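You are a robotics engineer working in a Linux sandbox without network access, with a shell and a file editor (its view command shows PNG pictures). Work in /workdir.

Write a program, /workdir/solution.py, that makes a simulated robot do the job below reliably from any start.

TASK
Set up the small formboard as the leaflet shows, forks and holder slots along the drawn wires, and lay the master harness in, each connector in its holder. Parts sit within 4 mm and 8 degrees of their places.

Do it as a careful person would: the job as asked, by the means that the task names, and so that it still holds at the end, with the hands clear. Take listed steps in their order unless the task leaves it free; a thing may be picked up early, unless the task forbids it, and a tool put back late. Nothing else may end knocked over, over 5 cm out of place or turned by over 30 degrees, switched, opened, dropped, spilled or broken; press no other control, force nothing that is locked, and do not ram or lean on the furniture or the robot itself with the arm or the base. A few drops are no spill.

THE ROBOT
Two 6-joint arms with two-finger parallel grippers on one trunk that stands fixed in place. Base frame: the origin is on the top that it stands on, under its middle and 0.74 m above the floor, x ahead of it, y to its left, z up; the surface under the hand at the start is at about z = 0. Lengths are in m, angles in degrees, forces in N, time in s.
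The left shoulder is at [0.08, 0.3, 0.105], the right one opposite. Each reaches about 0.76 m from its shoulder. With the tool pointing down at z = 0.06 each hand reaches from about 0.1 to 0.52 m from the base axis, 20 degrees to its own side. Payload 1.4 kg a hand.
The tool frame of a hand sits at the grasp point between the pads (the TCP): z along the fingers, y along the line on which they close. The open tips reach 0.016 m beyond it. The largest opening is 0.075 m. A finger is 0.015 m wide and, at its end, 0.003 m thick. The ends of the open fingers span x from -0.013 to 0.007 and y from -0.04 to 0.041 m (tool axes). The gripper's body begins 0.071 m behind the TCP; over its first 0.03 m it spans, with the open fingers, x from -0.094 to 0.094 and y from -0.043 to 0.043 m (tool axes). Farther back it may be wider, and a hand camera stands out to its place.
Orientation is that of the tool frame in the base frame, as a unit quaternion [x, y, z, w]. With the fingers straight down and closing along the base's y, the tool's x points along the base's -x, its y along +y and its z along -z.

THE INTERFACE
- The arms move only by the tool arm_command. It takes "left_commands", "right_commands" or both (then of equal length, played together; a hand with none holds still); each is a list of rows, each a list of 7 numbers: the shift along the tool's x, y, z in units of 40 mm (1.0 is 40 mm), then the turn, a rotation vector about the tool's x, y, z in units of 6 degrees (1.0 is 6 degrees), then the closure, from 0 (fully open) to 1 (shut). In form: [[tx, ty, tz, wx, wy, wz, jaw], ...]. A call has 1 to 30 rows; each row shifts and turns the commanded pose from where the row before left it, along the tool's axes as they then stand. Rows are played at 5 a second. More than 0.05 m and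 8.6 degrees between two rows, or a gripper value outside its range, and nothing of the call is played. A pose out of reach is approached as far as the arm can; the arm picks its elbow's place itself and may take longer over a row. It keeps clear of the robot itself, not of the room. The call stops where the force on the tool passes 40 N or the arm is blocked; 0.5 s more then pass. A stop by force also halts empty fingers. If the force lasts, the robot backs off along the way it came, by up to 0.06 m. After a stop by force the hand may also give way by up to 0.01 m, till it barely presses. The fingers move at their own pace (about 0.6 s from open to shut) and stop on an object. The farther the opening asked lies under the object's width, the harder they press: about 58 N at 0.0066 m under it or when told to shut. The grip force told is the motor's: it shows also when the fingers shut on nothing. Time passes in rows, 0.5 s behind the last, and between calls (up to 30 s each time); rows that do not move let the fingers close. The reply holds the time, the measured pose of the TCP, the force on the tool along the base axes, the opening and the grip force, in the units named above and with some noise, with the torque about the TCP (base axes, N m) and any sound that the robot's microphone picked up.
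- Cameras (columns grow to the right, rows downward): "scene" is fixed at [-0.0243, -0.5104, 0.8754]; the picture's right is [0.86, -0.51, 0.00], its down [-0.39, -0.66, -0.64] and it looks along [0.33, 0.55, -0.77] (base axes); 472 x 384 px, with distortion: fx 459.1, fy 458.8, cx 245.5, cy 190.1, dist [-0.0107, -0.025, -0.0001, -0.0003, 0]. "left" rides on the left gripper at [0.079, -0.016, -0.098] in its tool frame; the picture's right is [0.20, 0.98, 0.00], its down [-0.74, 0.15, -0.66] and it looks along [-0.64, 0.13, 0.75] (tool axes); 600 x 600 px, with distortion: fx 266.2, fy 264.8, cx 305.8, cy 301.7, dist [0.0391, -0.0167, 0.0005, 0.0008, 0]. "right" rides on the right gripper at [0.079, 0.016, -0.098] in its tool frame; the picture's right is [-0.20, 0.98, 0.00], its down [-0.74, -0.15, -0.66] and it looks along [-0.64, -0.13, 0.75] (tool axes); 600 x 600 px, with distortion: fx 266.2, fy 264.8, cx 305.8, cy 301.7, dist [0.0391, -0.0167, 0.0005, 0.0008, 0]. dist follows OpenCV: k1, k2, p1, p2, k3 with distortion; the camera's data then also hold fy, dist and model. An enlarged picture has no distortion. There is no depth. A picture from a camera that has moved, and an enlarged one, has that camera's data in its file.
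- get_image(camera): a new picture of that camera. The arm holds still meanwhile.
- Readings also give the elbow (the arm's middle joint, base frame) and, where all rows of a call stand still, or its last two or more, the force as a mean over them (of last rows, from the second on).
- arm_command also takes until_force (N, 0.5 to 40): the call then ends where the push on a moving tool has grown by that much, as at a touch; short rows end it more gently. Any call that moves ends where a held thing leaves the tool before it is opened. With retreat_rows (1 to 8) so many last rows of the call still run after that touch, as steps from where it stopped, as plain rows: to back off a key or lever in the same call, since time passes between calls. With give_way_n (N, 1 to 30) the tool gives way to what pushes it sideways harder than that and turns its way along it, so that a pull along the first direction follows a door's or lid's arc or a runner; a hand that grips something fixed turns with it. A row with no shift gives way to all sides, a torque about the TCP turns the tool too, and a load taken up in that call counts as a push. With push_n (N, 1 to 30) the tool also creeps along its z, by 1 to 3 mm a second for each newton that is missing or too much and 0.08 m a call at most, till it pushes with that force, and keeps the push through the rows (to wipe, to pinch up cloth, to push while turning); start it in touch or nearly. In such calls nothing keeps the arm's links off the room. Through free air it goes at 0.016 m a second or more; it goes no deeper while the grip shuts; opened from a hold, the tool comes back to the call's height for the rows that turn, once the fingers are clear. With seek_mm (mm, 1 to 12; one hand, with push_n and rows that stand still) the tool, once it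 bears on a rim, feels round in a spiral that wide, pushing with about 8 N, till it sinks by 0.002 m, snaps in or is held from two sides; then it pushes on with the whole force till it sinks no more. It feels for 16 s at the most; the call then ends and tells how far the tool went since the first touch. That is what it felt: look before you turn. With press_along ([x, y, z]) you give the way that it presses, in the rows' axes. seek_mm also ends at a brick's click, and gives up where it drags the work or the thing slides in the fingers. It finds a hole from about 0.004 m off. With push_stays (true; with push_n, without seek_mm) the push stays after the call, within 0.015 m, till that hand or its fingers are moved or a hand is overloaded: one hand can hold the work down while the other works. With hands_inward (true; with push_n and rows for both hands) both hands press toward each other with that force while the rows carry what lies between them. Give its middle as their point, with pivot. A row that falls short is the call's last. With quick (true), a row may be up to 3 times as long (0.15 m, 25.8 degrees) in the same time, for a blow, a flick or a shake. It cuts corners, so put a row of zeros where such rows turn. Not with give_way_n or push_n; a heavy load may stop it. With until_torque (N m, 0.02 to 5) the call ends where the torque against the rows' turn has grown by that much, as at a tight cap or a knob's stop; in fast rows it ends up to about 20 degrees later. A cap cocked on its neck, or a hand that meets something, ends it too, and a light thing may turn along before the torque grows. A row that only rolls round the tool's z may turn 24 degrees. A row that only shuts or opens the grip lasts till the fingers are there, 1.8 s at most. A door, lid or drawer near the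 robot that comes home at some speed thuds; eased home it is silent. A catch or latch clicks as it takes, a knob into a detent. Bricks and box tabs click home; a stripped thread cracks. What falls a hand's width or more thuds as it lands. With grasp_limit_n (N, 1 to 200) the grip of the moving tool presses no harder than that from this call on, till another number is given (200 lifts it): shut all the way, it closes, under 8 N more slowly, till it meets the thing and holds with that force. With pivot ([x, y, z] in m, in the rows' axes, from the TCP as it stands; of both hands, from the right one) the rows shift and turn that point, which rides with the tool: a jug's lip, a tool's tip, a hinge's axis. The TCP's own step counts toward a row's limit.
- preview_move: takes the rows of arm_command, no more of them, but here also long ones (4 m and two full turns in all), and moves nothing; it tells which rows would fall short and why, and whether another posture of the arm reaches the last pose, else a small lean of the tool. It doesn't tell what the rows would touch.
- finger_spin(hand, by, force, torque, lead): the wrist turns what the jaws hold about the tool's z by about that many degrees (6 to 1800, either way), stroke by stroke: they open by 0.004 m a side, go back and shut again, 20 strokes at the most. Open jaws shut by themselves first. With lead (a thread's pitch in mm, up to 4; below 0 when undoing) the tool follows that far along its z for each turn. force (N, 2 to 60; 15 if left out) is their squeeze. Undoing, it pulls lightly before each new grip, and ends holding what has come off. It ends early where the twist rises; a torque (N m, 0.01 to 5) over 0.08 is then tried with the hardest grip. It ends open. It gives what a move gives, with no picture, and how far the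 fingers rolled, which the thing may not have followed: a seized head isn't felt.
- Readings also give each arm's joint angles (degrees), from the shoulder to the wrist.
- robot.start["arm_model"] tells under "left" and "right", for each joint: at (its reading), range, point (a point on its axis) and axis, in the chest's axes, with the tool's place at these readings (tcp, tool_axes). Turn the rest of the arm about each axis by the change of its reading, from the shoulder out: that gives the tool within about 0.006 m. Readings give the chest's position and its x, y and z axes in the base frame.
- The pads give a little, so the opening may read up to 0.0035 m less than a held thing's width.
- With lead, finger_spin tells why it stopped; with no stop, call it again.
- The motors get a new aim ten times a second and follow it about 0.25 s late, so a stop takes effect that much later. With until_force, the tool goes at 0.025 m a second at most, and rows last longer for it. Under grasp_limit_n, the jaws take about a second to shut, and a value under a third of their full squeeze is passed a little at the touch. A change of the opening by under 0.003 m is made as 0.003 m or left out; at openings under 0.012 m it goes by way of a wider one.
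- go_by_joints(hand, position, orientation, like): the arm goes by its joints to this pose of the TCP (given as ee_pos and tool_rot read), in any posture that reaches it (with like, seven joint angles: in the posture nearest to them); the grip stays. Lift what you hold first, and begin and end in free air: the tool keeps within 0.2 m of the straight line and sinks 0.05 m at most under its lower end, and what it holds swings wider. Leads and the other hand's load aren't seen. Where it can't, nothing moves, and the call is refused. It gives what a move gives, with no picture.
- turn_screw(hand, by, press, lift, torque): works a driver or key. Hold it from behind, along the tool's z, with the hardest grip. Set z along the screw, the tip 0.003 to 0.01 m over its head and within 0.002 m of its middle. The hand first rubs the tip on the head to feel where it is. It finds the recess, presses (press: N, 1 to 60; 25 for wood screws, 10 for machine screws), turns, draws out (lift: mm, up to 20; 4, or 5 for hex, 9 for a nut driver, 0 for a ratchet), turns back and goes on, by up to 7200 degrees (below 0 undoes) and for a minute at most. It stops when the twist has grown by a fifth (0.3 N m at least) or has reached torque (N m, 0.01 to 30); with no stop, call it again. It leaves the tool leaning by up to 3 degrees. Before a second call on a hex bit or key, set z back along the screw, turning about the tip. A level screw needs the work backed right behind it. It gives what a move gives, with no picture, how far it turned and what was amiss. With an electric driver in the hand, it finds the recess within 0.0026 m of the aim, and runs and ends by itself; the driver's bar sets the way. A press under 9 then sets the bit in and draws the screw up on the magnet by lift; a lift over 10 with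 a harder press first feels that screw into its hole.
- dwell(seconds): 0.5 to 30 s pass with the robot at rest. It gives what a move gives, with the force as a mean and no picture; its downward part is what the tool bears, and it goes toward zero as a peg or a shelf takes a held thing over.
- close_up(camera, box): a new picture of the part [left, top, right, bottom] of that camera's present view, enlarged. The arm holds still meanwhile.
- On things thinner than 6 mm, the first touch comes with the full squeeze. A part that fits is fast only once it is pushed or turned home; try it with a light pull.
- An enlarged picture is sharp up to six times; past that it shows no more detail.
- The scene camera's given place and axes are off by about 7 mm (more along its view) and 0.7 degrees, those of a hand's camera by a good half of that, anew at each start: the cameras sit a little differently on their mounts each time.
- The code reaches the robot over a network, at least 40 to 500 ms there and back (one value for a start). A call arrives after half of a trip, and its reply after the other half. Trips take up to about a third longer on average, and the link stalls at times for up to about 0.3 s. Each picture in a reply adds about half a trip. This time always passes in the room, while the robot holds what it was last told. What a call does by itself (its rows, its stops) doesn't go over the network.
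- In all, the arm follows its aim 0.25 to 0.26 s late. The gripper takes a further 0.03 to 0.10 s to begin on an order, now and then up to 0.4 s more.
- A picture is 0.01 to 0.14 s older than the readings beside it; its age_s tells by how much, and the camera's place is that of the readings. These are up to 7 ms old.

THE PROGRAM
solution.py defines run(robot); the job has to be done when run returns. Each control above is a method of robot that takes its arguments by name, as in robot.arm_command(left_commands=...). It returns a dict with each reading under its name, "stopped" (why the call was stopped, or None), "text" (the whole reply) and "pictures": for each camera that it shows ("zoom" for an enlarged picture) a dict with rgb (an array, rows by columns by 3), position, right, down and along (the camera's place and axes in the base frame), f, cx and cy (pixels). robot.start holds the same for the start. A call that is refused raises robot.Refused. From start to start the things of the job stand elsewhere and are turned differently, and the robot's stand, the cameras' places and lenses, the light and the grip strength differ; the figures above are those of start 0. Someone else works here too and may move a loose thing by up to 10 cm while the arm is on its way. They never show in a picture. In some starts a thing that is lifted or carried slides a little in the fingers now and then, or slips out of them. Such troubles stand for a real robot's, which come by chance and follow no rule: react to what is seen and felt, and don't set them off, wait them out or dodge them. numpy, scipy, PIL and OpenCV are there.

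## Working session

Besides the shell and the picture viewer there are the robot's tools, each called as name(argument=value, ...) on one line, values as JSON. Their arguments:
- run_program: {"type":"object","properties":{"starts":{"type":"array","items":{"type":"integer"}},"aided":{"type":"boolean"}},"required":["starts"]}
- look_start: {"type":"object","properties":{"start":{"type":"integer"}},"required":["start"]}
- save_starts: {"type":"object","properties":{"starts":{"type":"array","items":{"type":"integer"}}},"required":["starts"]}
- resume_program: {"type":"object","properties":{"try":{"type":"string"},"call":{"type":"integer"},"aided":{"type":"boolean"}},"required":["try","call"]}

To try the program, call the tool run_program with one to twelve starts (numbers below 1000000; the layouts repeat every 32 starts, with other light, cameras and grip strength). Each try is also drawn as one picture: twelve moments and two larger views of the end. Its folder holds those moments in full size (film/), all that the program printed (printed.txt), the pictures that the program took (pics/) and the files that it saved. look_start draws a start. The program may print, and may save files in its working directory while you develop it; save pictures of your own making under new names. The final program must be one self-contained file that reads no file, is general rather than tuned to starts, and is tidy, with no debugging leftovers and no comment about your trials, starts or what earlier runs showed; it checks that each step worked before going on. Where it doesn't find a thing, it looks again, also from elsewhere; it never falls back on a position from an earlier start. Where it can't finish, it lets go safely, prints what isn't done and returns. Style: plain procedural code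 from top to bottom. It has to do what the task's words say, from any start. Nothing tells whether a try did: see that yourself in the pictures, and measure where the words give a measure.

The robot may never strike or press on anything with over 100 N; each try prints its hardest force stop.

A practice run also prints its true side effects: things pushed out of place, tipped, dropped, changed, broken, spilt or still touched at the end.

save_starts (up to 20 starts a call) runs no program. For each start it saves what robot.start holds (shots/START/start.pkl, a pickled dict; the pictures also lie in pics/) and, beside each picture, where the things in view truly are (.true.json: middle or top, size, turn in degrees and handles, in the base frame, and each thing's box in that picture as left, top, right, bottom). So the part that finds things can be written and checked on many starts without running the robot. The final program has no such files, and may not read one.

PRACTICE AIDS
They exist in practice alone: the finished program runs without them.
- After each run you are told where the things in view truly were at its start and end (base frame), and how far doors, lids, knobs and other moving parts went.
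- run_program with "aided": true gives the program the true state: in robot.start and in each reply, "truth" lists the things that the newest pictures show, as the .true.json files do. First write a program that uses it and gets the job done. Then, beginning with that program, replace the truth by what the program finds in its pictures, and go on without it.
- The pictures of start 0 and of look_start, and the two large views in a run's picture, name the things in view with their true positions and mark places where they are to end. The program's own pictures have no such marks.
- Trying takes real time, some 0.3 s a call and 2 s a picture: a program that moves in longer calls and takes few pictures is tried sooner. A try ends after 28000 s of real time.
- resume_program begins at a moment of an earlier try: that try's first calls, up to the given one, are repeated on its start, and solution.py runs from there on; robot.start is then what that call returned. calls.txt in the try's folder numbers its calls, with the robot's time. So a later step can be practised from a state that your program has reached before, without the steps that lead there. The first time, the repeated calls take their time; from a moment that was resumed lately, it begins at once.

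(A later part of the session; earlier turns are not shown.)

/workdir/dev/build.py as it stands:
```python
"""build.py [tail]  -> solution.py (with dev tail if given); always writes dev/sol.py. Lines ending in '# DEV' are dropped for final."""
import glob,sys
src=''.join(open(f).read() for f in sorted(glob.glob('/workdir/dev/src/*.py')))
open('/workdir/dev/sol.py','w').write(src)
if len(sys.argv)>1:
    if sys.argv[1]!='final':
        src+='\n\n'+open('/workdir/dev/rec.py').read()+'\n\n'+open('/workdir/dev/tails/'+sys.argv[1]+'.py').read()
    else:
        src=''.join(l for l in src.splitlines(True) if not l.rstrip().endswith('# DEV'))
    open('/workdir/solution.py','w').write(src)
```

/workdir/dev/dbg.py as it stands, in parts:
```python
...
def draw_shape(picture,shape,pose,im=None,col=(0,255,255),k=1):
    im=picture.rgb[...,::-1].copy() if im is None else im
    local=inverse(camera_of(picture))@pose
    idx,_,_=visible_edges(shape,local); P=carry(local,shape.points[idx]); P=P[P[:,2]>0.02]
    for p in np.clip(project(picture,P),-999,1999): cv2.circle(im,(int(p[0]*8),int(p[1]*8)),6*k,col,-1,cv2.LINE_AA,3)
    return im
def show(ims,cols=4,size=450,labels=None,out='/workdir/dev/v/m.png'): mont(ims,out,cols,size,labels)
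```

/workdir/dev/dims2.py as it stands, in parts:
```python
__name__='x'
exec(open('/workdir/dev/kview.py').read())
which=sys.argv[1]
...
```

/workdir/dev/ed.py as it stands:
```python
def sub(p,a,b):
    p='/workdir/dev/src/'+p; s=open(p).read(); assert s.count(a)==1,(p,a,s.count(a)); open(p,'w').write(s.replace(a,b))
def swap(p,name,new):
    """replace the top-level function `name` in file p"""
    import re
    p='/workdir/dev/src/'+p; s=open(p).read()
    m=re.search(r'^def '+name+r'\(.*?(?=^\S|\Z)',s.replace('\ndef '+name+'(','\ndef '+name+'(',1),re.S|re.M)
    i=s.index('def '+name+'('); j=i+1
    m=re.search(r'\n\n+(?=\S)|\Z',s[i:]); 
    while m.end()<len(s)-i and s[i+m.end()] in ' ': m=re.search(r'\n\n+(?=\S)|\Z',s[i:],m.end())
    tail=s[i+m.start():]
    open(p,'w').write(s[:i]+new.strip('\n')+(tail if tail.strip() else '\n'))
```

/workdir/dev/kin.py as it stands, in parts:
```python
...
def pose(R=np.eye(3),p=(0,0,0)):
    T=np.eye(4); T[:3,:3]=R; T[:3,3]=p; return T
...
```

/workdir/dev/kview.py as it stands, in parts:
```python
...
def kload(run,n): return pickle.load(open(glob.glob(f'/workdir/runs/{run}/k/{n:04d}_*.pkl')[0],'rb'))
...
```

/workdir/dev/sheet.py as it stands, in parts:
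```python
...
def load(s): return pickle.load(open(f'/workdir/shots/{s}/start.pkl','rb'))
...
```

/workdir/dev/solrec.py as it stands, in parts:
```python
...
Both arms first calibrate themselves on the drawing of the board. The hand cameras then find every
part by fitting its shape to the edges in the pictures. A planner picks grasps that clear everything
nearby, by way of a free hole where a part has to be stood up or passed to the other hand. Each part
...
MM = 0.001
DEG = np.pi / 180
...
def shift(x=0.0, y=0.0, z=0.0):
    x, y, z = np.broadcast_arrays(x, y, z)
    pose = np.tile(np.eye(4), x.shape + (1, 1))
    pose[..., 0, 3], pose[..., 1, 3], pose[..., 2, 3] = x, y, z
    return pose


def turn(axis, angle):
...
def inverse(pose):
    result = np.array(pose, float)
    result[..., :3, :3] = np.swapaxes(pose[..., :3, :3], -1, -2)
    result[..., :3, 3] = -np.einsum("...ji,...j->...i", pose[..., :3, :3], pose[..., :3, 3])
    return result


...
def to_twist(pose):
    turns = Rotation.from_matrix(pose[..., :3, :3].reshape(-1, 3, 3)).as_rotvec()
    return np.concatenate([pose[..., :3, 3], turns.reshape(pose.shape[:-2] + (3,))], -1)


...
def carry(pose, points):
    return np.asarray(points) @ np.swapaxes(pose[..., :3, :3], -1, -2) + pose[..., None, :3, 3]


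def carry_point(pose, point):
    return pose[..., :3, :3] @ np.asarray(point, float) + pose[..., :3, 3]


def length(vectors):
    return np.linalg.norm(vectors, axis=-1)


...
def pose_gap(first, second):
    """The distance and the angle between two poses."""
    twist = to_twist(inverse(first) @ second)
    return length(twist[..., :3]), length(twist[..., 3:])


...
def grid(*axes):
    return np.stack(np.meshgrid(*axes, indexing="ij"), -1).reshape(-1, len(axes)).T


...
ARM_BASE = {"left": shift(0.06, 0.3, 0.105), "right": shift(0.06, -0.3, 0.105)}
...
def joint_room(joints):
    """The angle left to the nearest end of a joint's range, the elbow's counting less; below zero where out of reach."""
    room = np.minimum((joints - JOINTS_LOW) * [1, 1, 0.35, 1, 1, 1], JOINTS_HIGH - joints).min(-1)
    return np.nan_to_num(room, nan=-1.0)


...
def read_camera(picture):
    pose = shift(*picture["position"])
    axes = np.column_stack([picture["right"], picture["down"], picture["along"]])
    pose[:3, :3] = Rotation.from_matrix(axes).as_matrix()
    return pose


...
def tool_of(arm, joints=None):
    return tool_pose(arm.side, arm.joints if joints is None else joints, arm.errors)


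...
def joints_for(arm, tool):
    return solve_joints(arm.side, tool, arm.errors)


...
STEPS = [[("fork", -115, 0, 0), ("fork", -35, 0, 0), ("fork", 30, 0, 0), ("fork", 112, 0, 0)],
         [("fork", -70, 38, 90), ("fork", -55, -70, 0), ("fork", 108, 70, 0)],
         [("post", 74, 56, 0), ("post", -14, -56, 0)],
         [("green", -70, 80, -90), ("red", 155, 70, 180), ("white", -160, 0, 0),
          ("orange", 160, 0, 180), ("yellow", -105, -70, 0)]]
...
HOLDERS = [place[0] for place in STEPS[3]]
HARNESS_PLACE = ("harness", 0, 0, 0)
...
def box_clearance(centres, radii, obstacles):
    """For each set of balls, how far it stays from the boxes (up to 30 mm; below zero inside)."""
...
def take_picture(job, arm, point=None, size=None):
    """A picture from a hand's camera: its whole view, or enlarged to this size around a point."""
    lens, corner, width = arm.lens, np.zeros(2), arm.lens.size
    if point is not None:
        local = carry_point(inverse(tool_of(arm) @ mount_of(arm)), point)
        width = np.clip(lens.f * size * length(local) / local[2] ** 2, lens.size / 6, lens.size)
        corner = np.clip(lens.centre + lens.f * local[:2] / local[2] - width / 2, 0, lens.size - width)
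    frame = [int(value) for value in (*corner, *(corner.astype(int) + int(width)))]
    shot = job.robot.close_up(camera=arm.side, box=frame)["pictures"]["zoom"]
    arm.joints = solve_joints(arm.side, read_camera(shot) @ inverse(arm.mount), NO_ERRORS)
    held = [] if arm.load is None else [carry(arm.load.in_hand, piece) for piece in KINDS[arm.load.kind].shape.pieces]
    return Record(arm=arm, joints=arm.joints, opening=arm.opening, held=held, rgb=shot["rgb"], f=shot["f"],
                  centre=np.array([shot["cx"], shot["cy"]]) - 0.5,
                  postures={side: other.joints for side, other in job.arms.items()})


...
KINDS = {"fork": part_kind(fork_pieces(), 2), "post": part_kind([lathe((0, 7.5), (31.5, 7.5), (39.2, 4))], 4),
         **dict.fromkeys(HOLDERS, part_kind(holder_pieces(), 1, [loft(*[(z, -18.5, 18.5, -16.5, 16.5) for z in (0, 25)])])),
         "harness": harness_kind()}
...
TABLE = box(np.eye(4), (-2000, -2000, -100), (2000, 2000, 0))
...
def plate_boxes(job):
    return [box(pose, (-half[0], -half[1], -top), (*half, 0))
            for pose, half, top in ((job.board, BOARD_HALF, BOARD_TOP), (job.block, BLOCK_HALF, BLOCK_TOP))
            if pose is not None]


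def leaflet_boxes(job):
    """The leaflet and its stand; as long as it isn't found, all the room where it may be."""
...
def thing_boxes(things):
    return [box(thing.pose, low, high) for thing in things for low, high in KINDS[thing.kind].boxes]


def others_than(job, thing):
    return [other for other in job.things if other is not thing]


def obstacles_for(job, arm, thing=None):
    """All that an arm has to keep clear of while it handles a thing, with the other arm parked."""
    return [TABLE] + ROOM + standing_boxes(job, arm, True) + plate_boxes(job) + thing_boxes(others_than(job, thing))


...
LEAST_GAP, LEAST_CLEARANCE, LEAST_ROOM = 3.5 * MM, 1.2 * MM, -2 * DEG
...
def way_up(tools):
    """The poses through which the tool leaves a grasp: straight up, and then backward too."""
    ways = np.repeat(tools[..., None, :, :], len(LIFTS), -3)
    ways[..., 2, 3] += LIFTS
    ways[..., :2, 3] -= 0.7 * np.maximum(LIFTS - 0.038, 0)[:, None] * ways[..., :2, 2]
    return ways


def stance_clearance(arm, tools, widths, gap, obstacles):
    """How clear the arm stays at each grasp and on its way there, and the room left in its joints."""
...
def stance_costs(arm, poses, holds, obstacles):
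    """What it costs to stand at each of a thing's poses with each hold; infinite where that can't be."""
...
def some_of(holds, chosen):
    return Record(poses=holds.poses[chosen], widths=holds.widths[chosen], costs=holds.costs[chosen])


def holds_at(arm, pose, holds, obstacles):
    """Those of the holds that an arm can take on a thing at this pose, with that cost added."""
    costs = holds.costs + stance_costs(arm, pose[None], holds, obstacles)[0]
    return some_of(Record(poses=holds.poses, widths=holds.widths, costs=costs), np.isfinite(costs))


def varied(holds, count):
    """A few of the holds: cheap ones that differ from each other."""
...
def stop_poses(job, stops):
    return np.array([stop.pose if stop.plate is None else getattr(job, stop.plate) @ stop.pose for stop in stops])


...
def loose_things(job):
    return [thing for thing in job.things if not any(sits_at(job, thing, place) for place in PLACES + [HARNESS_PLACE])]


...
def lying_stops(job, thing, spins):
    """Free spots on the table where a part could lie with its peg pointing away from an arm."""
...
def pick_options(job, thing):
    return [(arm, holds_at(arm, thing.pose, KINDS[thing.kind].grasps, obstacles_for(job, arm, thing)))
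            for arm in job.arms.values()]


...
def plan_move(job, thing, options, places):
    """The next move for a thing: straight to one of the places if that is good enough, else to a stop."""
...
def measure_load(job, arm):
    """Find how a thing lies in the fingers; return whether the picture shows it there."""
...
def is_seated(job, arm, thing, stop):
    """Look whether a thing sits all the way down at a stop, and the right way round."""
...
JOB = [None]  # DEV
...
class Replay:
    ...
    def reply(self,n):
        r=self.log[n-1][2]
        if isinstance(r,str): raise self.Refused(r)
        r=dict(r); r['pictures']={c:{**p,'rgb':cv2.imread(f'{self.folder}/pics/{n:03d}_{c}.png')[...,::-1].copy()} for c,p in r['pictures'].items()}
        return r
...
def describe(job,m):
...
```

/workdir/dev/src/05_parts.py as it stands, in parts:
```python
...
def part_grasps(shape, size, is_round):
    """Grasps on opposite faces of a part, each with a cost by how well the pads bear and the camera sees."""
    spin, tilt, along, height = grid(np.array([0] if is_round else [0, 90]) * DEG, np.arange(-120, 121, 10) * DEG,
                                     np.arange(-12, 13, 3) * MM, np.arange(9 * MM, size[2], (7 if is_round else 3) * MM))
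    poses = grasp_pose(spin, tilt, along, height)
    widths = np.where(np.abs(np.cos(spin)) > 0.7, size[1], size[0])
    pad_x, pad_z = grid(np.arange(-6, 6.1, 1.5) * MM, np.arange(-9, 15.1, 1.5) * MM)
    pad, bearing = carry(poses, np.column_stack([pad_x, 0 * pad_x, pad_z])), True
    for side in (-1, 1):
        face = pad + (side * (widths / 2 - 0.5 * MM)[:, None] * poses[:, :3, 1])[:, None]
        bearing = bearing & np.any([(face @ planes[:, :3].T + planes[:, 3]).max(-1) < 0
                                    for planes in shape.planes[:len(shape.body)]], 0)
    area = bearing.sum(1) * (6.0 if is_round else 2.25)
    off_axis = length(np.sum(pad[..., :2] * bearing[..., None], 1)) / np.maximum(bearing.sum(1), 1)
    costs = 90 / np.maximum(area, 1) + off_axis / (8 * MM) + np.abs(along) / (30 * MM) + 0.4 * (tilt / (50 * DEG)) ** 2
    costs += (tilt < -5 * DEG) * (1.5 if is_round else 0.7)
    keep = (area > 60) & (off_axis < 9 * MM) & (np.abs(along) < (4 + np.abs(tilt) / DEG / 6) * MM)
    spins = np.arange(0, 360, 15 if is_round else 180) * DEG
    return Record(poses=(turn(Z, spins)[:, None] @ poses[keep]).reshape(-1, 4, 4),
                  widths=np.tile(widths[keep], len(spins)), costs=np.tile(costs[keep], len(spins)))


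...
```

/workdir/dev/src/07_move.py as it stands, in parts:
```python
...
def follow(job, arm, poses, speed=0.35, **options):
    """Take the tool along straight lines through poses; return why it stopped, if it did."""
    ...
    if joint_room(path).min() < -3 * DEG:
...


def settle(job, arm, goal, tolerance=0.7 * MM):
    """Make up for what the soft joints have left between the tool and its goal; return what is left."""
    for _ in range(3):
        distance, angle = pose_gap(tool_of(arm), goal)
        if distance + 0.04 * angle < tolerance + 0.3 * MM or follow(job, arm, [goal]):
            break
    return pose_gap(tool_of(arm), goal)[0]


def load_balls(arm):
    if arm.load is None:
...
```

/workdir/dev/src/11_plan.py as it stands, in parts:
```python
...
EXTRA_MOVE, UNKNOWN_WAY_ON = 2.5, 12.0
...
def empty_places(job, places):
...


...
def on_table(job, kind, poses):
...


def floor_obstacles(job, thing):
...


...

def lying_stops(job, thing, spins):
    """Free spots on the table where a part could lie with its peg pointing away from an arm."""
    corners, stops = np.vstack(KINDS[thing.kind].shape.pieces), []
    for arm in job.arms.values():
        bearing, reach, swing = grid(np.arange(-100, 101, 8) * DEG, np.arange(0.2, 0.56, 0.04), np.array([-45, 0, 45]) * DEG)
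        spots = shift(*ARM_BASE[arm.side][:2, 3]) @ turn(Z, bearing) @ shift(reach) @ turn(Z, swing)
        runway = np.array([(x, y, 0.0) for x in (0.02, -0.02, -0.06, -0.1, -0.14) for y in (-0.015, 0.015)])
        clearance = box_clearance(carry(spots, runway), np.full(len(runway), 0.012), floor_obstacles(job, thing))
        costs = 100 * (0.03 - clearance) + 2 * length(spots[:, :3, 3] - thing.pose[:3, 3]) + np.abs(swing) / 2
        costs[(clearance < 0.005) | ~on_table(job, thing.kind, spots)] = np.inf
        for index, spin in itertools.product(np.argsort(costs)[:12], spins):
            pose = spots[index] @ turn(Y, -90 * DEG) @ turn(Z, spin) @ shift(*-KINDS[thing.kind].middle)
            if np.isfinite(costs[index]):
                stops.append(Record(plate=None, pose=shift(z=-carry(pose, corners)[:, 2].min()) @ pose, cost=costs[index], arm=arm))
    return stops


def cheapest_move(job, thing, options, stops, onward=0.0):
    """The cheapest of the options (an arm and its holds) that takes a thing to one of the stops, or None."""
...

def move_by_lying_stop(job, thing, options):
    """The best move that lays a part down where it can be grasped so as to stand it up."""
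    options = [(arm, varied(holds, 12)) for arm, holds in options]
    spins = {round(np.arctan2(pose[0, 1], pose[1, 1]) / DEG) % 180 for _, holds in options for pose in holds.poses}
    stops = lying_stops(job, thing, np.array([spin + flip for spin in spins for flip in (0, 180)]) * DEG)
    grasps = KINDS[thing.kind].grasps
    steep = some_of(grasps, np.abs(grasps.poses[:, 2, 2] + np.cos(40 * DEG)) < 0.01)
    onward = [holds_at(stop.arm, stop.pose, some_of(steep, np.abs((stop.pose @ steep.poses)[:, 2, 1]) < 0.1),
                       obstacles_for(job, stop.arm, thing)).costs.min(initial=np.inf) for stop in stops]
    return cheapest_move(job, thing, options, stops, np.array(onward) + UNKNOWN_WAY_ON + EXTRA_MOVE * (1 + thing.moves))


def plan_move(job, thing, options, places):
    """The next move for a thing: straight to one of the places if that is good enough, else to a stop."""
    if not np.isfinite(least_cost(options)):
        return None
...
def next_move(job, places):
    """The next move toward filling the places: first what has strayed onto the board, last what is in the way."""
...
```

View /workdir/dev/v/m.png

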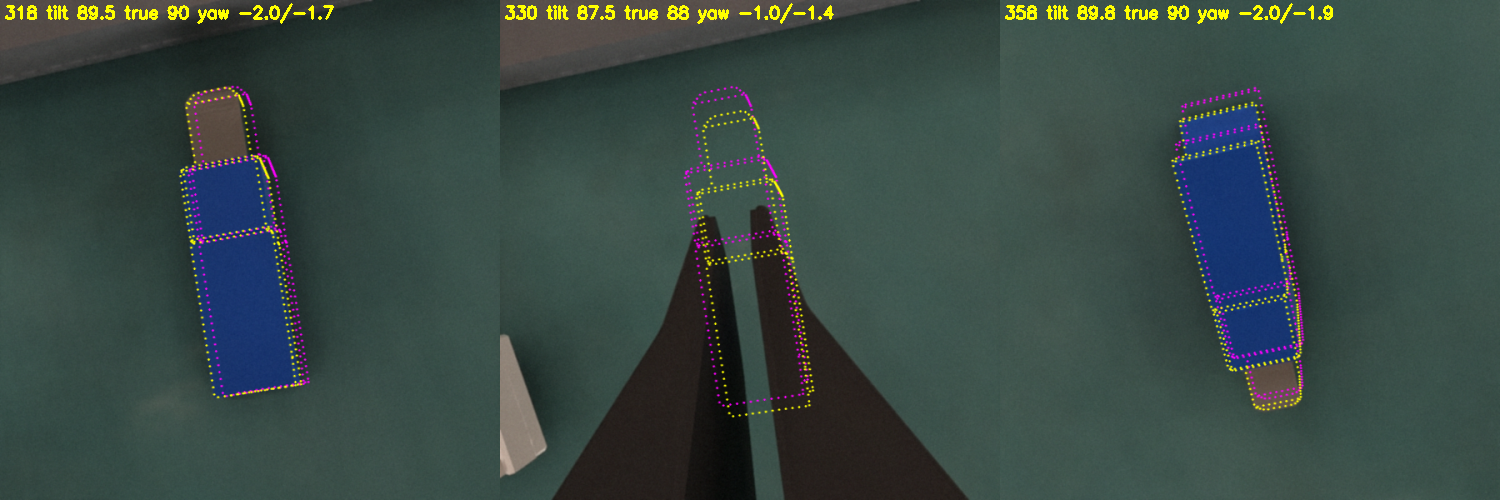

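```bash
cd /workdir/dev; cat > /tmp/a.py <<'EOF'
__name__='x'
exec(open('/workdir/dev/kview.py').read())
k=kload('011_start6',408); job=k.job; job.robot=Record(n=0,t=0)
t=[t for t in loose_things(job) if t.kind=='fork'][0]
print(t.pose.round(3))
g=KINDS['fork'].grasps
for arm in job.arms.values():
    tools=t.pose@g.poses
    likely=(tools[:,2,2]<-0.3)&(np.abs(tools[:,2,1])<0.85)
    room=joint_room(joints_for(arm,way_up(tools))).min(1)
    ok=likely&(room>LEAST_ROOM)
    print(arm.side,likely.sum(),ok.sum())
    if not ok.any(): continue
    res={}
    for name,ob in dict(table=[TABLE],leaf=leaflet_boxes(job),plates=plate_boxes(job),things=thing_boxes(others_than(job,t)),all=obstacles_for(job,arm,t)).items():
        res[name]=stance_clearance(arm,tools[ok],g.widths[ok],LEAST_GAP,ob)[0]
    for i in np.argsort(-res['all'])[:6]: print({k:round(v[i]*1000,1) for k,v in res.items()},g.widths[ok][i],tools[ok][i][:3,2].round(2),tools[ok][i][:3,1].round(2),g.poses[ok][i][:3,3].round(3),room[ok][i]/DEG)
    h=holds_at(arm,t.pose,g,obstacles_for(job,arm,t)); print(len(h.costs))
print(plan_move(job,t,pick_options(job,t),STEPS[1]))
R=Replay('/workdir/runs/011_start6')
ims=[]
for n,(nm,kk,r) in enumerate(R.log[:231],1):
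    if nm=='close_up' and kk['box'][2]-kk['box'][0]<400:
        p=R.reply(n)['pictures']['zoom']; v=np.array([0.485,0.198,0.015])-p['position']
        loc=np.array([v@p['right'],v@p['down'],v@p['along']]); px=p['f']*loc[:2]/loc[2]+[p['cx'],p['cy']]
        if loc[2]>0 and np.all(np.abs(px-300)<150): ims.append(p['rgb'][...,::-1].copy()); print(n)
show(ims,3,500)
EOF
python3 /tmp/a.py
```

```text
[[ 0.466 -0.154  0.871  0.472]
 [-0.281  0.908  0.311  0.192]
 [-0.839 -0.389  0.38   0.01 ]
 [ 0.     0.     0.     1.   ]]
left 2979 519
{'table': np.float64(12.0), 'leaf': np.float64(11.4), 'plates': np.float64(24.5), 'things': np.float64(30.0), 'all': np.float64(11.4)} 0.023 [ 0.47 -0.28 -0.84] [-0.15  0.91 -0.39] [-0.017  0.     0.027] 23.076008902889345
{'table': np.float64(10.8), 'leaf': np.float64(13.1), 'plates': np.float64(21.8), 'things': np.float64(29.2), 'all': np.float64(10.8)} 0.023 [ 0.47 -0.28 -0.84] [-0.15  0.91 -0.39] [-0.017  0.     0.024] 23.409097996044665
{'table': np.float64(13.1), 'leaf': np.float64(9.7), 'plates': np.float64(27.2), 'things': np.float64(30.0), 'all': np.float64(9.7)} 0.023 [ 0.47 -0.28 -0.84] [-0.15  0.91 -0.39] [-0.017  0.     0.03 ] 22.739297873159238
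{'table': np.float64(12.8), 'leaf': np.float64(10.0), 'plates': np.float64(21.4), 'things': np.float64(9.7), 'all': np.float64(9.7)} 0.023 [ 0.61 -0.22 -0.76] [-0.15  0.91 -0.39] [-0.017  0.     0.029] 27.572934865457448
{'table': np.float64(9.7), 'leaf': np.float64(14.8), 'plates': np.float64(19.1), 'things': np.float64(26.9), 'all': np.float64(9.7)} 0.023 [ 0.47 -0.28 -0.84] [-0.15  0.91 -0.39] [-0.017  0.     0.021] 23.738683877494598
{'table': np.float64(9.4), 'leaf': np.float64(8.9), 'plates': np.float64(24.1), 'things': np.float64(30.0), 'all': np.float64(8.9)} 0.023 [ 0.47 -0.28 -0.84] [-0.15  0.91 -0.39] [-0.014  0.     0.027] 23.107759062896903
78
right 2979 73
{'table': np.float64(4.1), 'leaf': np.float64(-32.9), 'plates': np.float64(-8.2), 'things': np.float64(-3.2), 'all': np.float64(-32.9)} 0.014 [-0.    0.95 -0.32] [-0.47  0.28  0.84] [-0.    -0.02   0.014] 8.848304472948897
{'table': np.float64(2.9), 'leaf': np.float64(-33.1), 'plates': np.float64(-9.3), 'things': np.float64(-5.9), 'all': np.float64(-33.1)} 0.014 [-0.    0.95 -0.32] [-0.47  0.28  0.84] [-0.    -0.017  0.014] 8.641203398558195
{'table': np.float64(4.1), 'leaf': np.float64(-33.1), 'plates': np.float64(-8.2), 'things': np.float64(-6.9), 'all': np.float64(-33.1)} 0.014 [-0.    0.95 -0.32] [-0.47  0.28  0.84] [-0.    -0.017  0.017] 7.960662178054758
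{'table': np.float64(1.8), 'leaf': np.float64(-33.2), 'plates': np.float64(-10.5), 'things': np.float64(-8.6), 'all': np.float64(-33.2)} 0.014 [-0.    0.95 -0.32] [-0.47  0.28  0.84] [-0.    -0.014  0.014] 8.426795274419744
{'table': np.float64(5.2), 'leaf': np.float64(-33.2), 'plates': np.float64(-7.0), 'things': np.float64(-4.1), 'all': np.float64(-33.2)} 0.014 [-0.    0.95 -0.32] [-0.47  0.28  0.84] [-0.    -0.02   0.017] 8.176722599424444
{'table': np.float64(-5.2), 'leaf': np.float64(-33.8), 'plates': np.float64(-17.5), 'things': np.float64(-8.6), 'all': np.float64(-33.8)} 0.014 [-0.    0.95 -0.32] [-0.47  0.28  0.84] [0.    0.004 0.014] 6.966736523828179
0
None[ WARN:0@7.517] global loadsave.cpp:275 findDecoder imread_('/workdir/runs/011_start6/pics/096_zoom.png'): can't open/read file: check file path/integrity
Traceback (most recent call last):
  File "/tmp/a.py", line 24, in <module>
    p=R.reply(n)['pictures']['zoom']; v=np.array([0.485,0.198,0.015])-p['position']
      ~~~~~~~^^^
  File "/workdir/dev/solrec.py", line 2159, in reply
    r=dict(r); r['pictures']={c:{**p,'rgb':cv2.imread(f'{self.folder}/pics/{n:03d}_{c}.png')[...,::-1].copy()} for c,p in r['pictures'].items()}
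                                           ~~~~~~~~~~~~~~~~~~~~~~~~~~~~~~~~~~~~~~~~~~~~~~~~~^^^^^^^^^^
TypeError: 'NoneType' object is not subscriptable
```

View /workdir/dev/v/m.png

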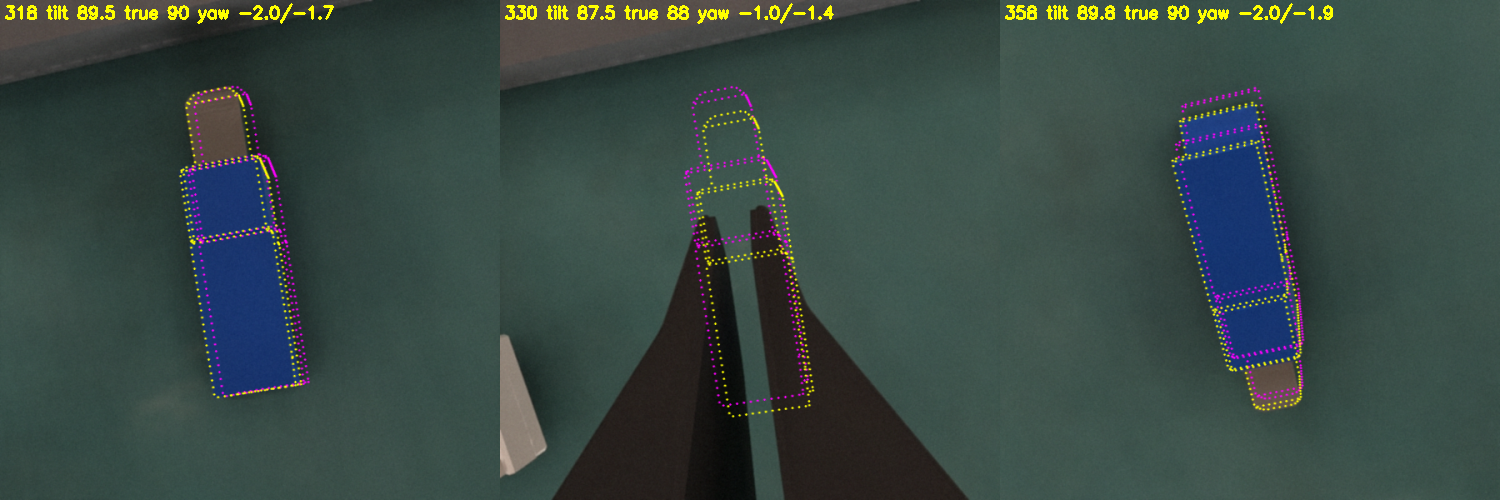

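```bash
cd /workdir/dev; ls ../runs/011_start6/pics | wc -l; cat > /tmp/a.py <<'EOF'
__name__='x'
exec(open('/workdir/dev/kview.py').read())
k=kload('011_start6',408); job=k.job; job.robot=Record(n=0,t=0)
thing=[t for t in loose_things(job) if t.kind=='fork'][0]
options=pick_options(job,thing)
options = [(arm, varied(holds, 12)) for arm, holds in options]
for h in options[0][1].poses: print(h[:3,2].round(2),h[:3,0].round(2),h[:3,3].round(3))
spins = {round(np.arctan2(pose[0, 1], pose[1, 1]) / DEG) % 180 for _, holds in options for pose in holds.poses}
stops = lying_stops(job, thing, np.array([spin + flip for spin in spins for flip in (0, 180)]) * DEG)
grasps = KINDS[thing.kind].grasps
steep = some_of(grasps, np.abs(grasps.poses[:, 2, 2] + np.cos(40 * DEG)) < 0.01)
onward = [holds_at(stop.arm, stop.pose, some_of(steep, np.abs((stop.pose @ steep.poses)[:, 2, 1]) < 0.1),
                   obstacles_for(job, stop.arm, thing)).costs.min(initial=np.inf) for stop in stops]
c=stance_costs(options[0][0],stop_poses(job,stops),options[0][1],obstacles_for(job,options[0][0],thing)).min(1)
for s,o,cc in list(zip(stops,onward,c))[::2]: print(s.arm.side,s.pose[:3,3].round(2),s.pose[:3,2].round(2),round(s.cost,1),round(o,1),cc)
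EOF
python3 /tmp/a.py
```

```text
298
[1. 0. 0.] [ 0.  0. -1.] [-0.011  0.     0.027]
[1. 0. 0.] [ 0.  0. -1.] [-0.014  0.     0.015]
[0.94 0.   0.34] [ 0.34  0.   -0.94] [-0.008  0.     0.024]
[1. 0. 0.] [ 0.  0. -1.] [-0.017  0.     0.036]
[ 0.98  0.   -0.17] [-0.17  0.   -0.98] [-0.017  0.     0.01 ]
[0.94 0.   0.34] [ 0.34  0.   -0.94] [-0.014  0.     0.033]
[1. 0. 0.] [ 0.  0. -1.] [-0.017  0.     0.024]
[1. 0. 0.] [ 0.  0. -1.] [-0.005  0.     0.027]
[1. 0. 0.] [ 0.  0. -1.] [-0.017  0.     0.009]
[1. 0. 0.] [ 0.  0. -1.] [-0.011  0.     0.036]
[0.98 0.   0.17] [ 0.17  0.   -0.98] [-0.008  0.     0.02 ]
[0.94 0.   0.34] [ 0.34  0.   -0.94] [-0.017  0.     0.03 ]
left [0.25 0.47 0.01] [-1.    0.02  0.  ] 1.1 3.3 inf
left [0.1  0.64 0.01] [-0.1  -0.99  0.  ] 1.1 3.3 inf
left [0.14 0.63 0.01] [-0.24 -0.97  0.  ] 1.1 3.3 inf
left [0.23 0.49 0.01] [-0.99 -0.12  0.  ] 1.2 3.3 inf
left [0.1  0.68 0.01] [-0.1  -0.99  0.  ] 1.2 3.3 inf
left [0.05 0.64 0.01] [ 0.03 -1.    0.  ] 1.2 3.3 inf
left [0.2  0.51 0.01] [-0.97 -0.26  0.  ] 1.3 3.3 inf
left [0.1  0.72 0.01] [-0.1  -0.99  0.  ] 1.3 3.3 inf
left [0.   0.63 0.01] [ 0.17 -0.98  0.  ] 1.3 3.3 inf
left [0.05 0.68 0.01] [ 0.03 -1.    0.  ] 1.3 3.3 inf
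left [0.31 0.46 0.01] [-0.99  0.16  0.  ] 1.3 3.3 inf
left [0.11 0.76 0.01] [-0.1  -0.99  0.  ] 1.3 3.3 inf
right [ 0.6  -0.34  0.01] [-1.    0.07  0.  ] 1.1 3.3 inf
right [ 0.39 -0.37  0.01] [-0.98  0.21  0.  ] 1.1 3.3 inf
right [ 0.43 -0.38  0.01] [-0.98  0.21  0.  ] 1.1 3.3 inf
right [ 0.47 -0.39  0.01] [-0.98  0.21  0.  ] 1.2 3.3 inf
right [ 0.51 -0.4   0.01] [-0.98  0.21  0.  ] 1.2 3.3 inf
right [ 0.55 -0.25  0.01] [-0.66 -0.75  0.  ] 1.3 3.3 inf
right [ 0.59 -0.25  0.01] [-0.66 -0.75  0.  ] 1.3 3.3 inf
right [ 0.58 -0.18  0.01] [-0.54 -0.84  0.  ] 1.3 3.3 inf
right [ 0.43 -0.31  0.01] [-0.75 -0.66  0.  ] 1.4 3.3 inf
right [ 0.47 -0.31  0.01] [-0.75 -0.66  0.  ] 1.4 3.3 inf
right [ 0.51 -0.32  0.01] [-0.75 -0.66  0.  ] 1.4 3.3 inf
right [ 0.55 -0.32  0.01] [-0.75 -0.66  0.  ] 1.5 3.3 inf
```

```bash
cd /workdir/dev; python3 - <<'EOF'
exec(open('/workdir/dev/ed.py').read())
# planner: lying stops in all directions
swap('11_plan.py','lying_stops','''
def lying_stops(job, thing, spins):
    """Free spots on the table where a part could lie, best with its peg pointing away from an arm."""
    corners, stops = np.vstack(KINDS[thing.kind].shape.pieces), []
    runway = np.array([(x, y, 0.0) for x in (0.02, -0.02, -0.06, -0.1, -0.14) for y in (-0.015, 0.015)])
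    bearing, reach = grid(np.arange(-100, 101, 8) * DEG, np.arange(0.2, 0.56, 0.04))
    for arm, swing in itertools.product(job.arms.values(), np.arange(-120, 121, 30) * DEG):
        spots = shift(*ARM_BASE[arm.side][:2, 3]) @ turn(Z, bearing) @ shift(reach) @ turn(Z, swing)
        clearance = box_clearance(carry(spots, runway), np.full(len(runway), 0.012), floor_obstacles(job, thing))
        costs = 100 * (0.03 - clearance) + 2 * length(spots[:, :3, 3] - thing.pose[:3, 3]) + 2 * abs(swing)
        costs[(clearance < 0.005) | ~on_table(job, thing.kind, spots)] = np.inf
        for _ in range(min(6, np.isfinite(costs).sum())):
            index = costs.argmin()
            for pose in spots[index] @ turn(Y, -90 * DEG) @ turn(Z, spins) @ shift(*-KINDS[thing.kind].middle):
                stops.append(Record(plate=None, pose=shift(z=-carry(pose, corners)[:, 2].min()) @ pose, cost=costs[index]))
            costs[length(spots[:, :3, 3] - spots[index, :3, 3]) < 0.07] = np.inf
    return [stop for stop in stops if np.isfinite(stop.cost)]
''')
swap('11_plan.py','move_by_lying_stop','''
def move_by_lying_stop(job, thing, options):
    """The best move that lays a part down, if possible where it can be grasped so as to stand it up."""
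    options = [(arm, varied(holds, 12)) for arm, holds in options]
    spins = {round(np.arctan2(pose[0, 1], pose[1, 1]) / DEG) % 180 for _, holds in options for pose in holds.poses}
    stops = lying_stops(job, thing, np.array([spin + flip for spin in spins for flip in (0, 180)]) * DEG)
    grasps, onward = KINDS[thing.kind].grasps, np.full(len(stops), UNKNOWN_WAY_ON)
    steep = some_of(grasps, np.abs(grasps.poses[:, 2, 2] + np.cos(40 * DEG)) < 0.01)
    for arm in job.arms.values():
        obstacles = obstacles_for(job, arm, thing)
        for index, stop in enumerate(stops):
            holds = varied(some_of(steep, np.abs((stop.pose @ steep.poses)[:, 2, 1]) < 0.1), 10)
            onward[index] = holds_at(arm, stop.pose, holds, obstacles).costs.min(initial=onward[index])
    return cheapest_move(job, thing, options, stops, onward + UNKNOWN_WAY_ON + EXTRA_MOVE * (1 + thing.moves))
''')
sub('05_parts.py','np.arange(-120, 121, 10) * DEG,\n                                     np.arange(-12','np.r_[-145, -120:121:10, 145] * DEG,\n                                     np.arange(-12')
swap('07_move.py','settle','''
def settle(job, arm, goal, tolerance=0.7 * MM):
    """Make up for what the soft joints have left between the tool and its goal; return what is left."""
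    for _ in range(3):
        distance, angle = pose_gap(tool_of(arm), goal)
        is_bearing = job.reply[arm.side + "_force"][2] > 7 and tool_of(arm)[2, 3] > goal[2, 3]
        if distance + 0.04 * angle < tolerance + 0.3 * MM or is_bearing or follow(job, arm, [goal]):
            break
    return pose_gap(tool_of(arm), goal)[0]
''')
EOF
python3 build.py t2; cat > /tmp/a.py <<'EOF'
__name__='x'
exec(open('/workdir/dev/kview.py').read())
k=kload('011_start6',408); job=k.job; job.robot=Record(n=0,t=0); JOB[0]=job
for step in STEPS+[[HARNESS_PLACE]]:
    for n in range(14):
        if not empty_places(job,step): break
        t0=time.time(); m=next_move(job,empty_places(job,step))
        if m is None: print('stuck'); break
        print(describe(job,m),stop_poses(job,[m.stop])[0][:3,2].round(2),round(time.time()-t0,1))
        m.thing.pose=stop_poses(job,[m.stop])[0]; m.thing.moves+=1
EOF
python3 /tmp/a.py
```

```text
fork [0.472 0.192 0.01 ] t68 l w23 tool 27>-10 -> None [252 461] 101 c33.4 [-0.96  0.28  0.  ] 3.0
fork [0.252 0.461 0.007] t90 l w23 tool -30>60 -> board [-70  38] 90 c3.6 [0. 0. 1.] 0.4
stuck
post [ 0.192 -0.287  0.014] t0 r w15 tool 30>30 -> board [74 56] 180 c1.2 [0. 0. 1.] 3.2
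post [ 0.149 -0.105  0.014] t0 l w15 tool 10>10 -> board [-14 -56] 180 c0.3 [0. 0. 1.] 4.2
red [0.104 0.083 0.014] t0 l w37 tool 10>10 -> board [155  70] 180 c2.3 [0. 0. 1.] 1.5
yellow [ 0.58  -0.087  0.014] t0 r w33 tool 50>50 -> block [-112   58] 180 c4.9 [0. 0. 1.] 2.1
yellow [ 0.232 -0.08   0.021] t0 l w33 tool -10>-10 -> board [-105  -70] 0 c1.3 [0. 0. 1.] 0.6
orange [ 0.363 -0.28   0.013] t43 r w33 tool -3>40 -> block [-112   58] 180 c4.3 [0. 0. 1.] 1.9
orange [ 0.232 -0.08   0.021] t0 l w33 tool 20>20 -> board [160   0] 180 c0.5 [0. 0. 1.] 0.7
white [ 0.355 -0.039  0.015] t26 l w33 tool 26>0 -> board [-160    0] 0 c1.1 [0. 0. 1.] 0.8
green [ 0.175 -0.065  0.019] t90 l w33 tool 40>-50 -> block [-112   58] 180 c5.8 [0. 0. 1.] 1.0
green [ 0.232 -0.08   0.021] t0 l w33 tool 20>20 -> board [-70  80] -90 c0.5 [0. 0. 1.] 0.7
harness [0.311 0.579 0.009] t0 l w7 tool 0>0 -> board [0 0] 0 c2.6 [0. 0. 1.] 0.5
```

```bash
cd /workdir/dev; cat > bench.py <<'EOF'
"""bench.py what runs... ; what in load, slide, seat, hover"""
import sys,copy
args=sys.argv[1:]; __name__='x'
exec(open('/workdir/dev/kview.py').read())
what=args[0]; verbose='-v' in args; runs=[os.path.basename(p) for a in args[1:] if a!='-v' for p in sorted(glob.glob('/workdir/runs/'+a))]
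LAST=[None]; _ffh=fit_from_here
def fit_from_here(*a,**k):
    LAST[0]=_ffh(*a,**k); return LAST[0]
def note(job,*a): pass
def keep(job,name,**k): CUR.fit=k
rng=np.random.default_rng(0); rows=[]; ims=[]; labels=[]
def perr(kind,ref,pose):
    d=inverse(ref)@pose; tip=carry_point(d,[0,0,-0.0143])-[0,0,-0.0143]; r=to_twist(d)[3:]/DEG
    if kind=='post': r[2]=(r[2]+45)%90-45
    return np.array([length(tip[:2])*1000,abs(tip[2])*1000,length(r[:2]),abs(r[2])])
for run in runs:
    ref=None
    for f in sorted(glob.glob(f'/workdir/runs/{run}/k/*_fit.pkl')):
        n=int(os.path.basename(f)[:4]); k=pickle.load(open(f,'rb')); job=k.job; job.robot=Record(n=n,t=0); arm=k.picture.arm; CUR=Record(fit=None); thing=k.thing
        take_picture=lambda *a,**kw:k.picture
        typ='load' if arm.load is not None else 'hover' if any(t is thing for t in job.things) else 'seat'
        if typ=='hover': ref=None
        if typ=='load' and ref is None: ref=thing.in_hand.copy()
        bad=False
        if what in('load','slide') and typ=='load':
            thing.in_hand=ref.copy(); ok=measure_load(job,arm); base=thing.in_hand.copy(); e=perr(thing.kind,ref,base)
            if what=='slide':
                a=rng.uniform(0,2*np.pi); s=rng.uniform(3,8)*MM
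                thing.in_hand=shift(s*np.cos(a),0,-abs(s*np.sin(a)))@shift(z=0.008)@turn(Y,rng.uniform(-10,10)*DEG)@shift(z=-0.008)@ref
                ok=measure_load(job,arm); e=perr(thing.kind,base,thing.in_hand)
            m=LAST[0].match if LAST[0] else 0; bad=not ok or e[0]>2.2 or e[1]>3.5 or e[2]>4 or e[3]>4
            rows.append((thing.kind,[*e,m,bad]))
        elif what in('seat','raised','turned') and typ=='seat':
            seat=k.guesses[0]
            if what=='raised': seat=shift(z=-rng.uniform(5,14)*MM)@seat
            if what=='turned':
                if thing.kind in('post','harness'): continue
                seat=seat@turn(Z,(90 if thing.kind=='fork' else rng.choice([90,180,270]))*DEG)
            measure_seat=lambda *a:seat
            ok=is_seated(job,arm,thing,None); fit=LAST[0]; e=perr(thing.kind,k.guesses[0],fit.pose) if fit else np.zeros(4)
            bad=ok!=(what=='seat'); rows.append((thing.kind,[*e,fit.match if fit else 0,bad]))
        elif what=='hover' and typ=='hover':
            fit=fit_from_here(job,arm,thing,k.guesses,k.covariance); e=perr(thing.kind,k.pose,fit.pose) if fit else np.zeros(4)
            bad=fit is None or e[0]>1 or e[2]>2; rows.append((thing.kind,[*e,fit.match if fit else 0,bad]))
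        else: continue
        if bad:
            print(run,n,thing.kind,np.round(rows[-1][1][:5],2),flush=True)
            sh=KINDS[thing.kind].shape; ims.append(draw_shape(k.picture,sh,CUR.fit['pose'],draw_shape(k.picture,sh,tool_of(arm)@ref if typ=='load' else k.guesses[0],col=(255,0,255)))); labels.append(f'{run} {n}')
for kind in ['fork','post','white','holder','harness']:
    a=np.array([r for kk,r in rows if kk==kind or (kind=='holder' and kk in HOLDERS and kk!='white')],float)
    if len(a): print(kind,len(a),'bad',int(a[:,5].sum()),'med',np.median(a[:,:5],0).round(2),'p90',np.percentile(a[:,:4],90,axis=0).round(2),'match p5',np.percentile(a[:,4],5).round(2))
if ims: show(ims[:12],4,400,labels[:12],out=f'/workdir/dev/v/{what}.png')
EOF
(time python3 bench.py load '011_*') > /tmp/b1 2>&1 & (python3 bench.py seat '011_*'; python3 bench.py slide '011_*') > /tmp/b2 2>&1; wait; cat /tmp/b1 /tmp/b2
```

```text
011_start14 330 fork [0. 0. 0. 0. 0.]
011_start14 394 fork [1.19 0.13 0.18 4.81 0.58]
011_start14 399 fork [1.43 0.29 0.1  4.82 0.64]
011_start3 335 fork [1.06 1.42 5.1  1.24 0.63]
011_start3 391 post [ 4.32 10.02  1.89  2.89  0.46]
011_start3 678 harness [1.25 3.62 1.   0.28 0.61]
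011_start6 361 fork [0.47 1.01 0.85 4.05 0.59]
011_start6 365 fork [0.72 0.78 0.68 4.05 0.65]
fork 67 bad 6 med [0.82 0.43 0.6  0.16 0.69] p90 [1.44 1.18 1.03 0.69] match p5 0.58
post 14 bad 1 med [0.81 0.43 0.76 0.8  0.66] p90 [1.92 2.81 1.35 1.68] match p5 0.48
white 8 bad 0 med [0.62 0.53 0.51 0.16 0.69] p90 [0.98 0.68 1.75 0.25] match p5 0.62
holder 34 bad 0 med [0.63 0.44 0.37 0.16 0.67] p90 [1.15 1.33 1.75 0.47] match p5 0.61
harness 6 bad 1 med [1.53 0.76 0.56 0.28 0.62] p90 [1.96 2.77 0.81 0.33] match p5 0.61

real	1m16.746s
user	1m15.197s
sys	0m0.743s
011_start1 691 harness [1.13 2.62 1.38 0.01 0.68]
011_start14 631 orange [0. 0. 0. 0. 0.]
011_start3 407 post [0. 0. 0. 0. 0.]
011_start3 567 yellow [0. 0. 0. 0. 0.]
011_start3 690 harness [1.24 2.88 1.21 0.37 0.69]
fork 31 bad 0 med [0.2  0.61 0.32 0.26 0.71] p90 [0.41 0.9  0.69 0.77] match p5 0.59
post 7 bad 1 med [0.21 0.09 0.58 0.03 0.88] p90 [0.3  0.87 0.89 0.15] match p5 0.24
white 4 bad 0 med [0.21 0.07 0.22 0.07 0.71] p90 [0.46 0.13 0.29 0.14] match p5 0.53
holder 16 bad 2 med [0.15 0.19 0.17 0.15 0.73] p90 [0.33 0.42 0.36 0.93] match p5 0.0
harness 3 bad 2 med [1.13 2.62 1.21 0.26 0.69] p90 [1.22 2.83 1.35 0.35] match p5 0.68
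011_start1 271 fork [3.88 2.13 0.02 0.01 0.69]
011_start1 681 harness [4.85 1.75 1.86 0.6  0.43]
011_start14 299 fork [3.66 2.   0.03 0.01 0.62]
011_start14 330 fork [4.5  2.96 1.05 0.   0.  ]
011_start14 510 fork [3.08 3.71 0.11 0.18 0.65]
011_start14 590 white [2.44 1.52 5.43 0.11 0.6 ]
011_start3 391 post [ 8.08 12.57  1.47  2.87  0.  ]
011_start3 395 post [9.99 3.76 7.76 1.72 0.  ]
011_start3 474 post [2.72 1.49 0.1  0.03 0.7 ]
011_start3 478 post [2.41 1.41 0.1  0.39 0.71]
011_start3 528 white [2.65 3.38 0.01 0.   0.71]
011_start3 532 white [3.45 3.77 0.01 0.   0.7 ]
011_start3 678 harness [ 2.72 23.56  9.1   0.33  0.  ]
011_start6 241 fork [3.31 2.78 0.09 0.01 0.74]
011_start6 246 fork [2.33 2.05 0.05 0.   0.67]
011_start6 272 fork [2.2  3.61 0.05 0.01 0.7 ]
011_start6 334 fork [3.24 3.17 0.07 0.01 0.59]
011_start6 395 fork [3.81 1.   0.59 0.01 0.7 ]
fork 67 bad 9 med [0.45 0.3  0.05 0.01 0.69] p90 [2.63 2.22 0.24 0.1 ] match p5 0.56
post 14 bad 4 med [0.74 0.34 0.31 0.23 0.66] p90 [6.47 3.08 1.23 1.58] match p5 0.0
white 8 bad 3 med [1.2  0.91 0.02 0.   0.69] p90 [2.89 3.5  1.66 0.04] match p5 0.62
holder 34 bad 0 med [0.51 0.28 0.03 0.01 0.67] p90 [1.19 0.98 0.08 0.11] match p5 0.6
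harness 6 bad 2 med [0.3  0.4  0.28 0.04 0.61] p90 [ 3.78 12.65  5.48  0.47] match p5 0.11
```

```bash
cd /workdir/dev; cat ../runs/011_*/log.txt | grep "in hand" | awk '{print $6,$8}' | python3 -c "
import sys,numpy as np
a=np.array([list(map(float,l.split())) for l in sys.stdin]); print(len(a)); print(np.sort(a[:,0])[-15:]); print(np.sort(a[:,1])[:10],np.sort(a[:,1])[-15:],np.median(a,0))"; python3 kview.py 011_start6 361 365 395 011_start14 394 777 011_start3 678; sed -n 108,123p ../runs/011_start6/log.txt | sed 's/np.float64//g' | cut -c1-200
```

```text
128
[1.6 1.6 1.7 1.7 1.7 1.7 1.9 2.  2.  2.  2.2 2.3 2.5 2.5 2.6]
[-1.5 -1.5 -1.3 -1.1 -1.  -0.9 -0.9 -0.9 -0.9 -0.8] [ 1.4  1.5  1.5  1.6  1.7  1.8  1.8  1.9  1.9  2.4  3.4  3.5  4.5  4.5
 10.2] [0.35 0.4 ]
361 tilt 0.9 true 1 yaw 114.0/109.2 [0.521, -0.017, 0.1] [ 0.5198 -0.0156  0.0873]
365 tilt 0.8 true 0 yaw 95.0/89.7 [0.4, 0.093, 0.069] [0.4019 0.0918 0.0555]
395 tilt 0.8 true 1 yaw -90.0/-89.3 [0.262, 0.253, 0.067] [0.26   0.2549 0.053 ]
394 tilt 89.9 true 90 yaw -73.0/-72.7 [0.372, -0.469, 0.083] [ 0.3844 -0.4642  0.0852]
777 tilt 0.4 true 2 yaw 0.0/-179.8 [0.4, 0.25, 0.059] [0.4    0.2499 0.0546]
678 tilt 1.6 true 2 yaw -90.0/-90.3 [0.336, 0.199, 0.082] [0.3297 0.2009 0.0849]
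[378 834s]     seated within 0.4
[378 834s] fork [ 0.238 -0.258  0.007] t89 r w23 tool -29>60 -> board [-55 -70] 0 c3.3
[380 840s]     fit [(0.8)] 0.8 245 453 [0.3, -0.6, -0.4, -0.1, -0.2, 0.5]
[380 840s]   gap 0.008 3.2
[382 844s]   above off [-0.2 -0.1 -0.4] ang 0.3 F [0.3, -1.1, 0.3] w 0.039 
[386 850s]   down off [ 0.6  0.1 -0.3] ang 0.3 F [0.5, -0.7, 1.2] w 0.039 
[387 851s]   shut off [0.2 0.2 0. ] ang 0.1 F [0.5, -1.0, 0.5] w 0.0222 
[389 855s]   lifted off [1.1 0.7 0.3] ang 0.4 F [-0.1, 0.0, -1.3] w 0.0222 
[390 855s]     fit [(0.75), (0.74), (0.39), (0.58), (0.75), (0.74)] 0.75 244 396 [0.0, -0.1, -0.4, 1.6, 0.1, -0.5]
[390 855s]     in hand: across 0.9 along 0.3 
[390 855s]   fork [ 0.239 -0.258  0.007] t90 r w23 tool -30>60 -> board [-55 -70] 0 c0.1
[394 868s]     plate 0.86 364 [-0.9, -2.0, -0.3, -0.2, 0.0, 0.3]
[395 868s]     fit [(0.7), (0.7), (0.35), (0.7), (0.55), (0.69)] 0.7 228 338 [-0.4, -0.4, -0.2, -0.7, -0.3, 0.5]
[395 868s]     in hand: across 0.2 along 0.5 
[399 874s]   entry off [-0.4 -0.6  0.3] ang 0.5 F [-0.4, -1.2, -0.8] w 0.022 
[400 877s]   lowered off [-0.1  1.5 11.1] ang 1.0 F [0.2, -0.7, 0.1] w 0.022 ["stopped in row 11 (right hand): the force on the tool changed by as much as was asked; the commanded pose now lies on the
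```

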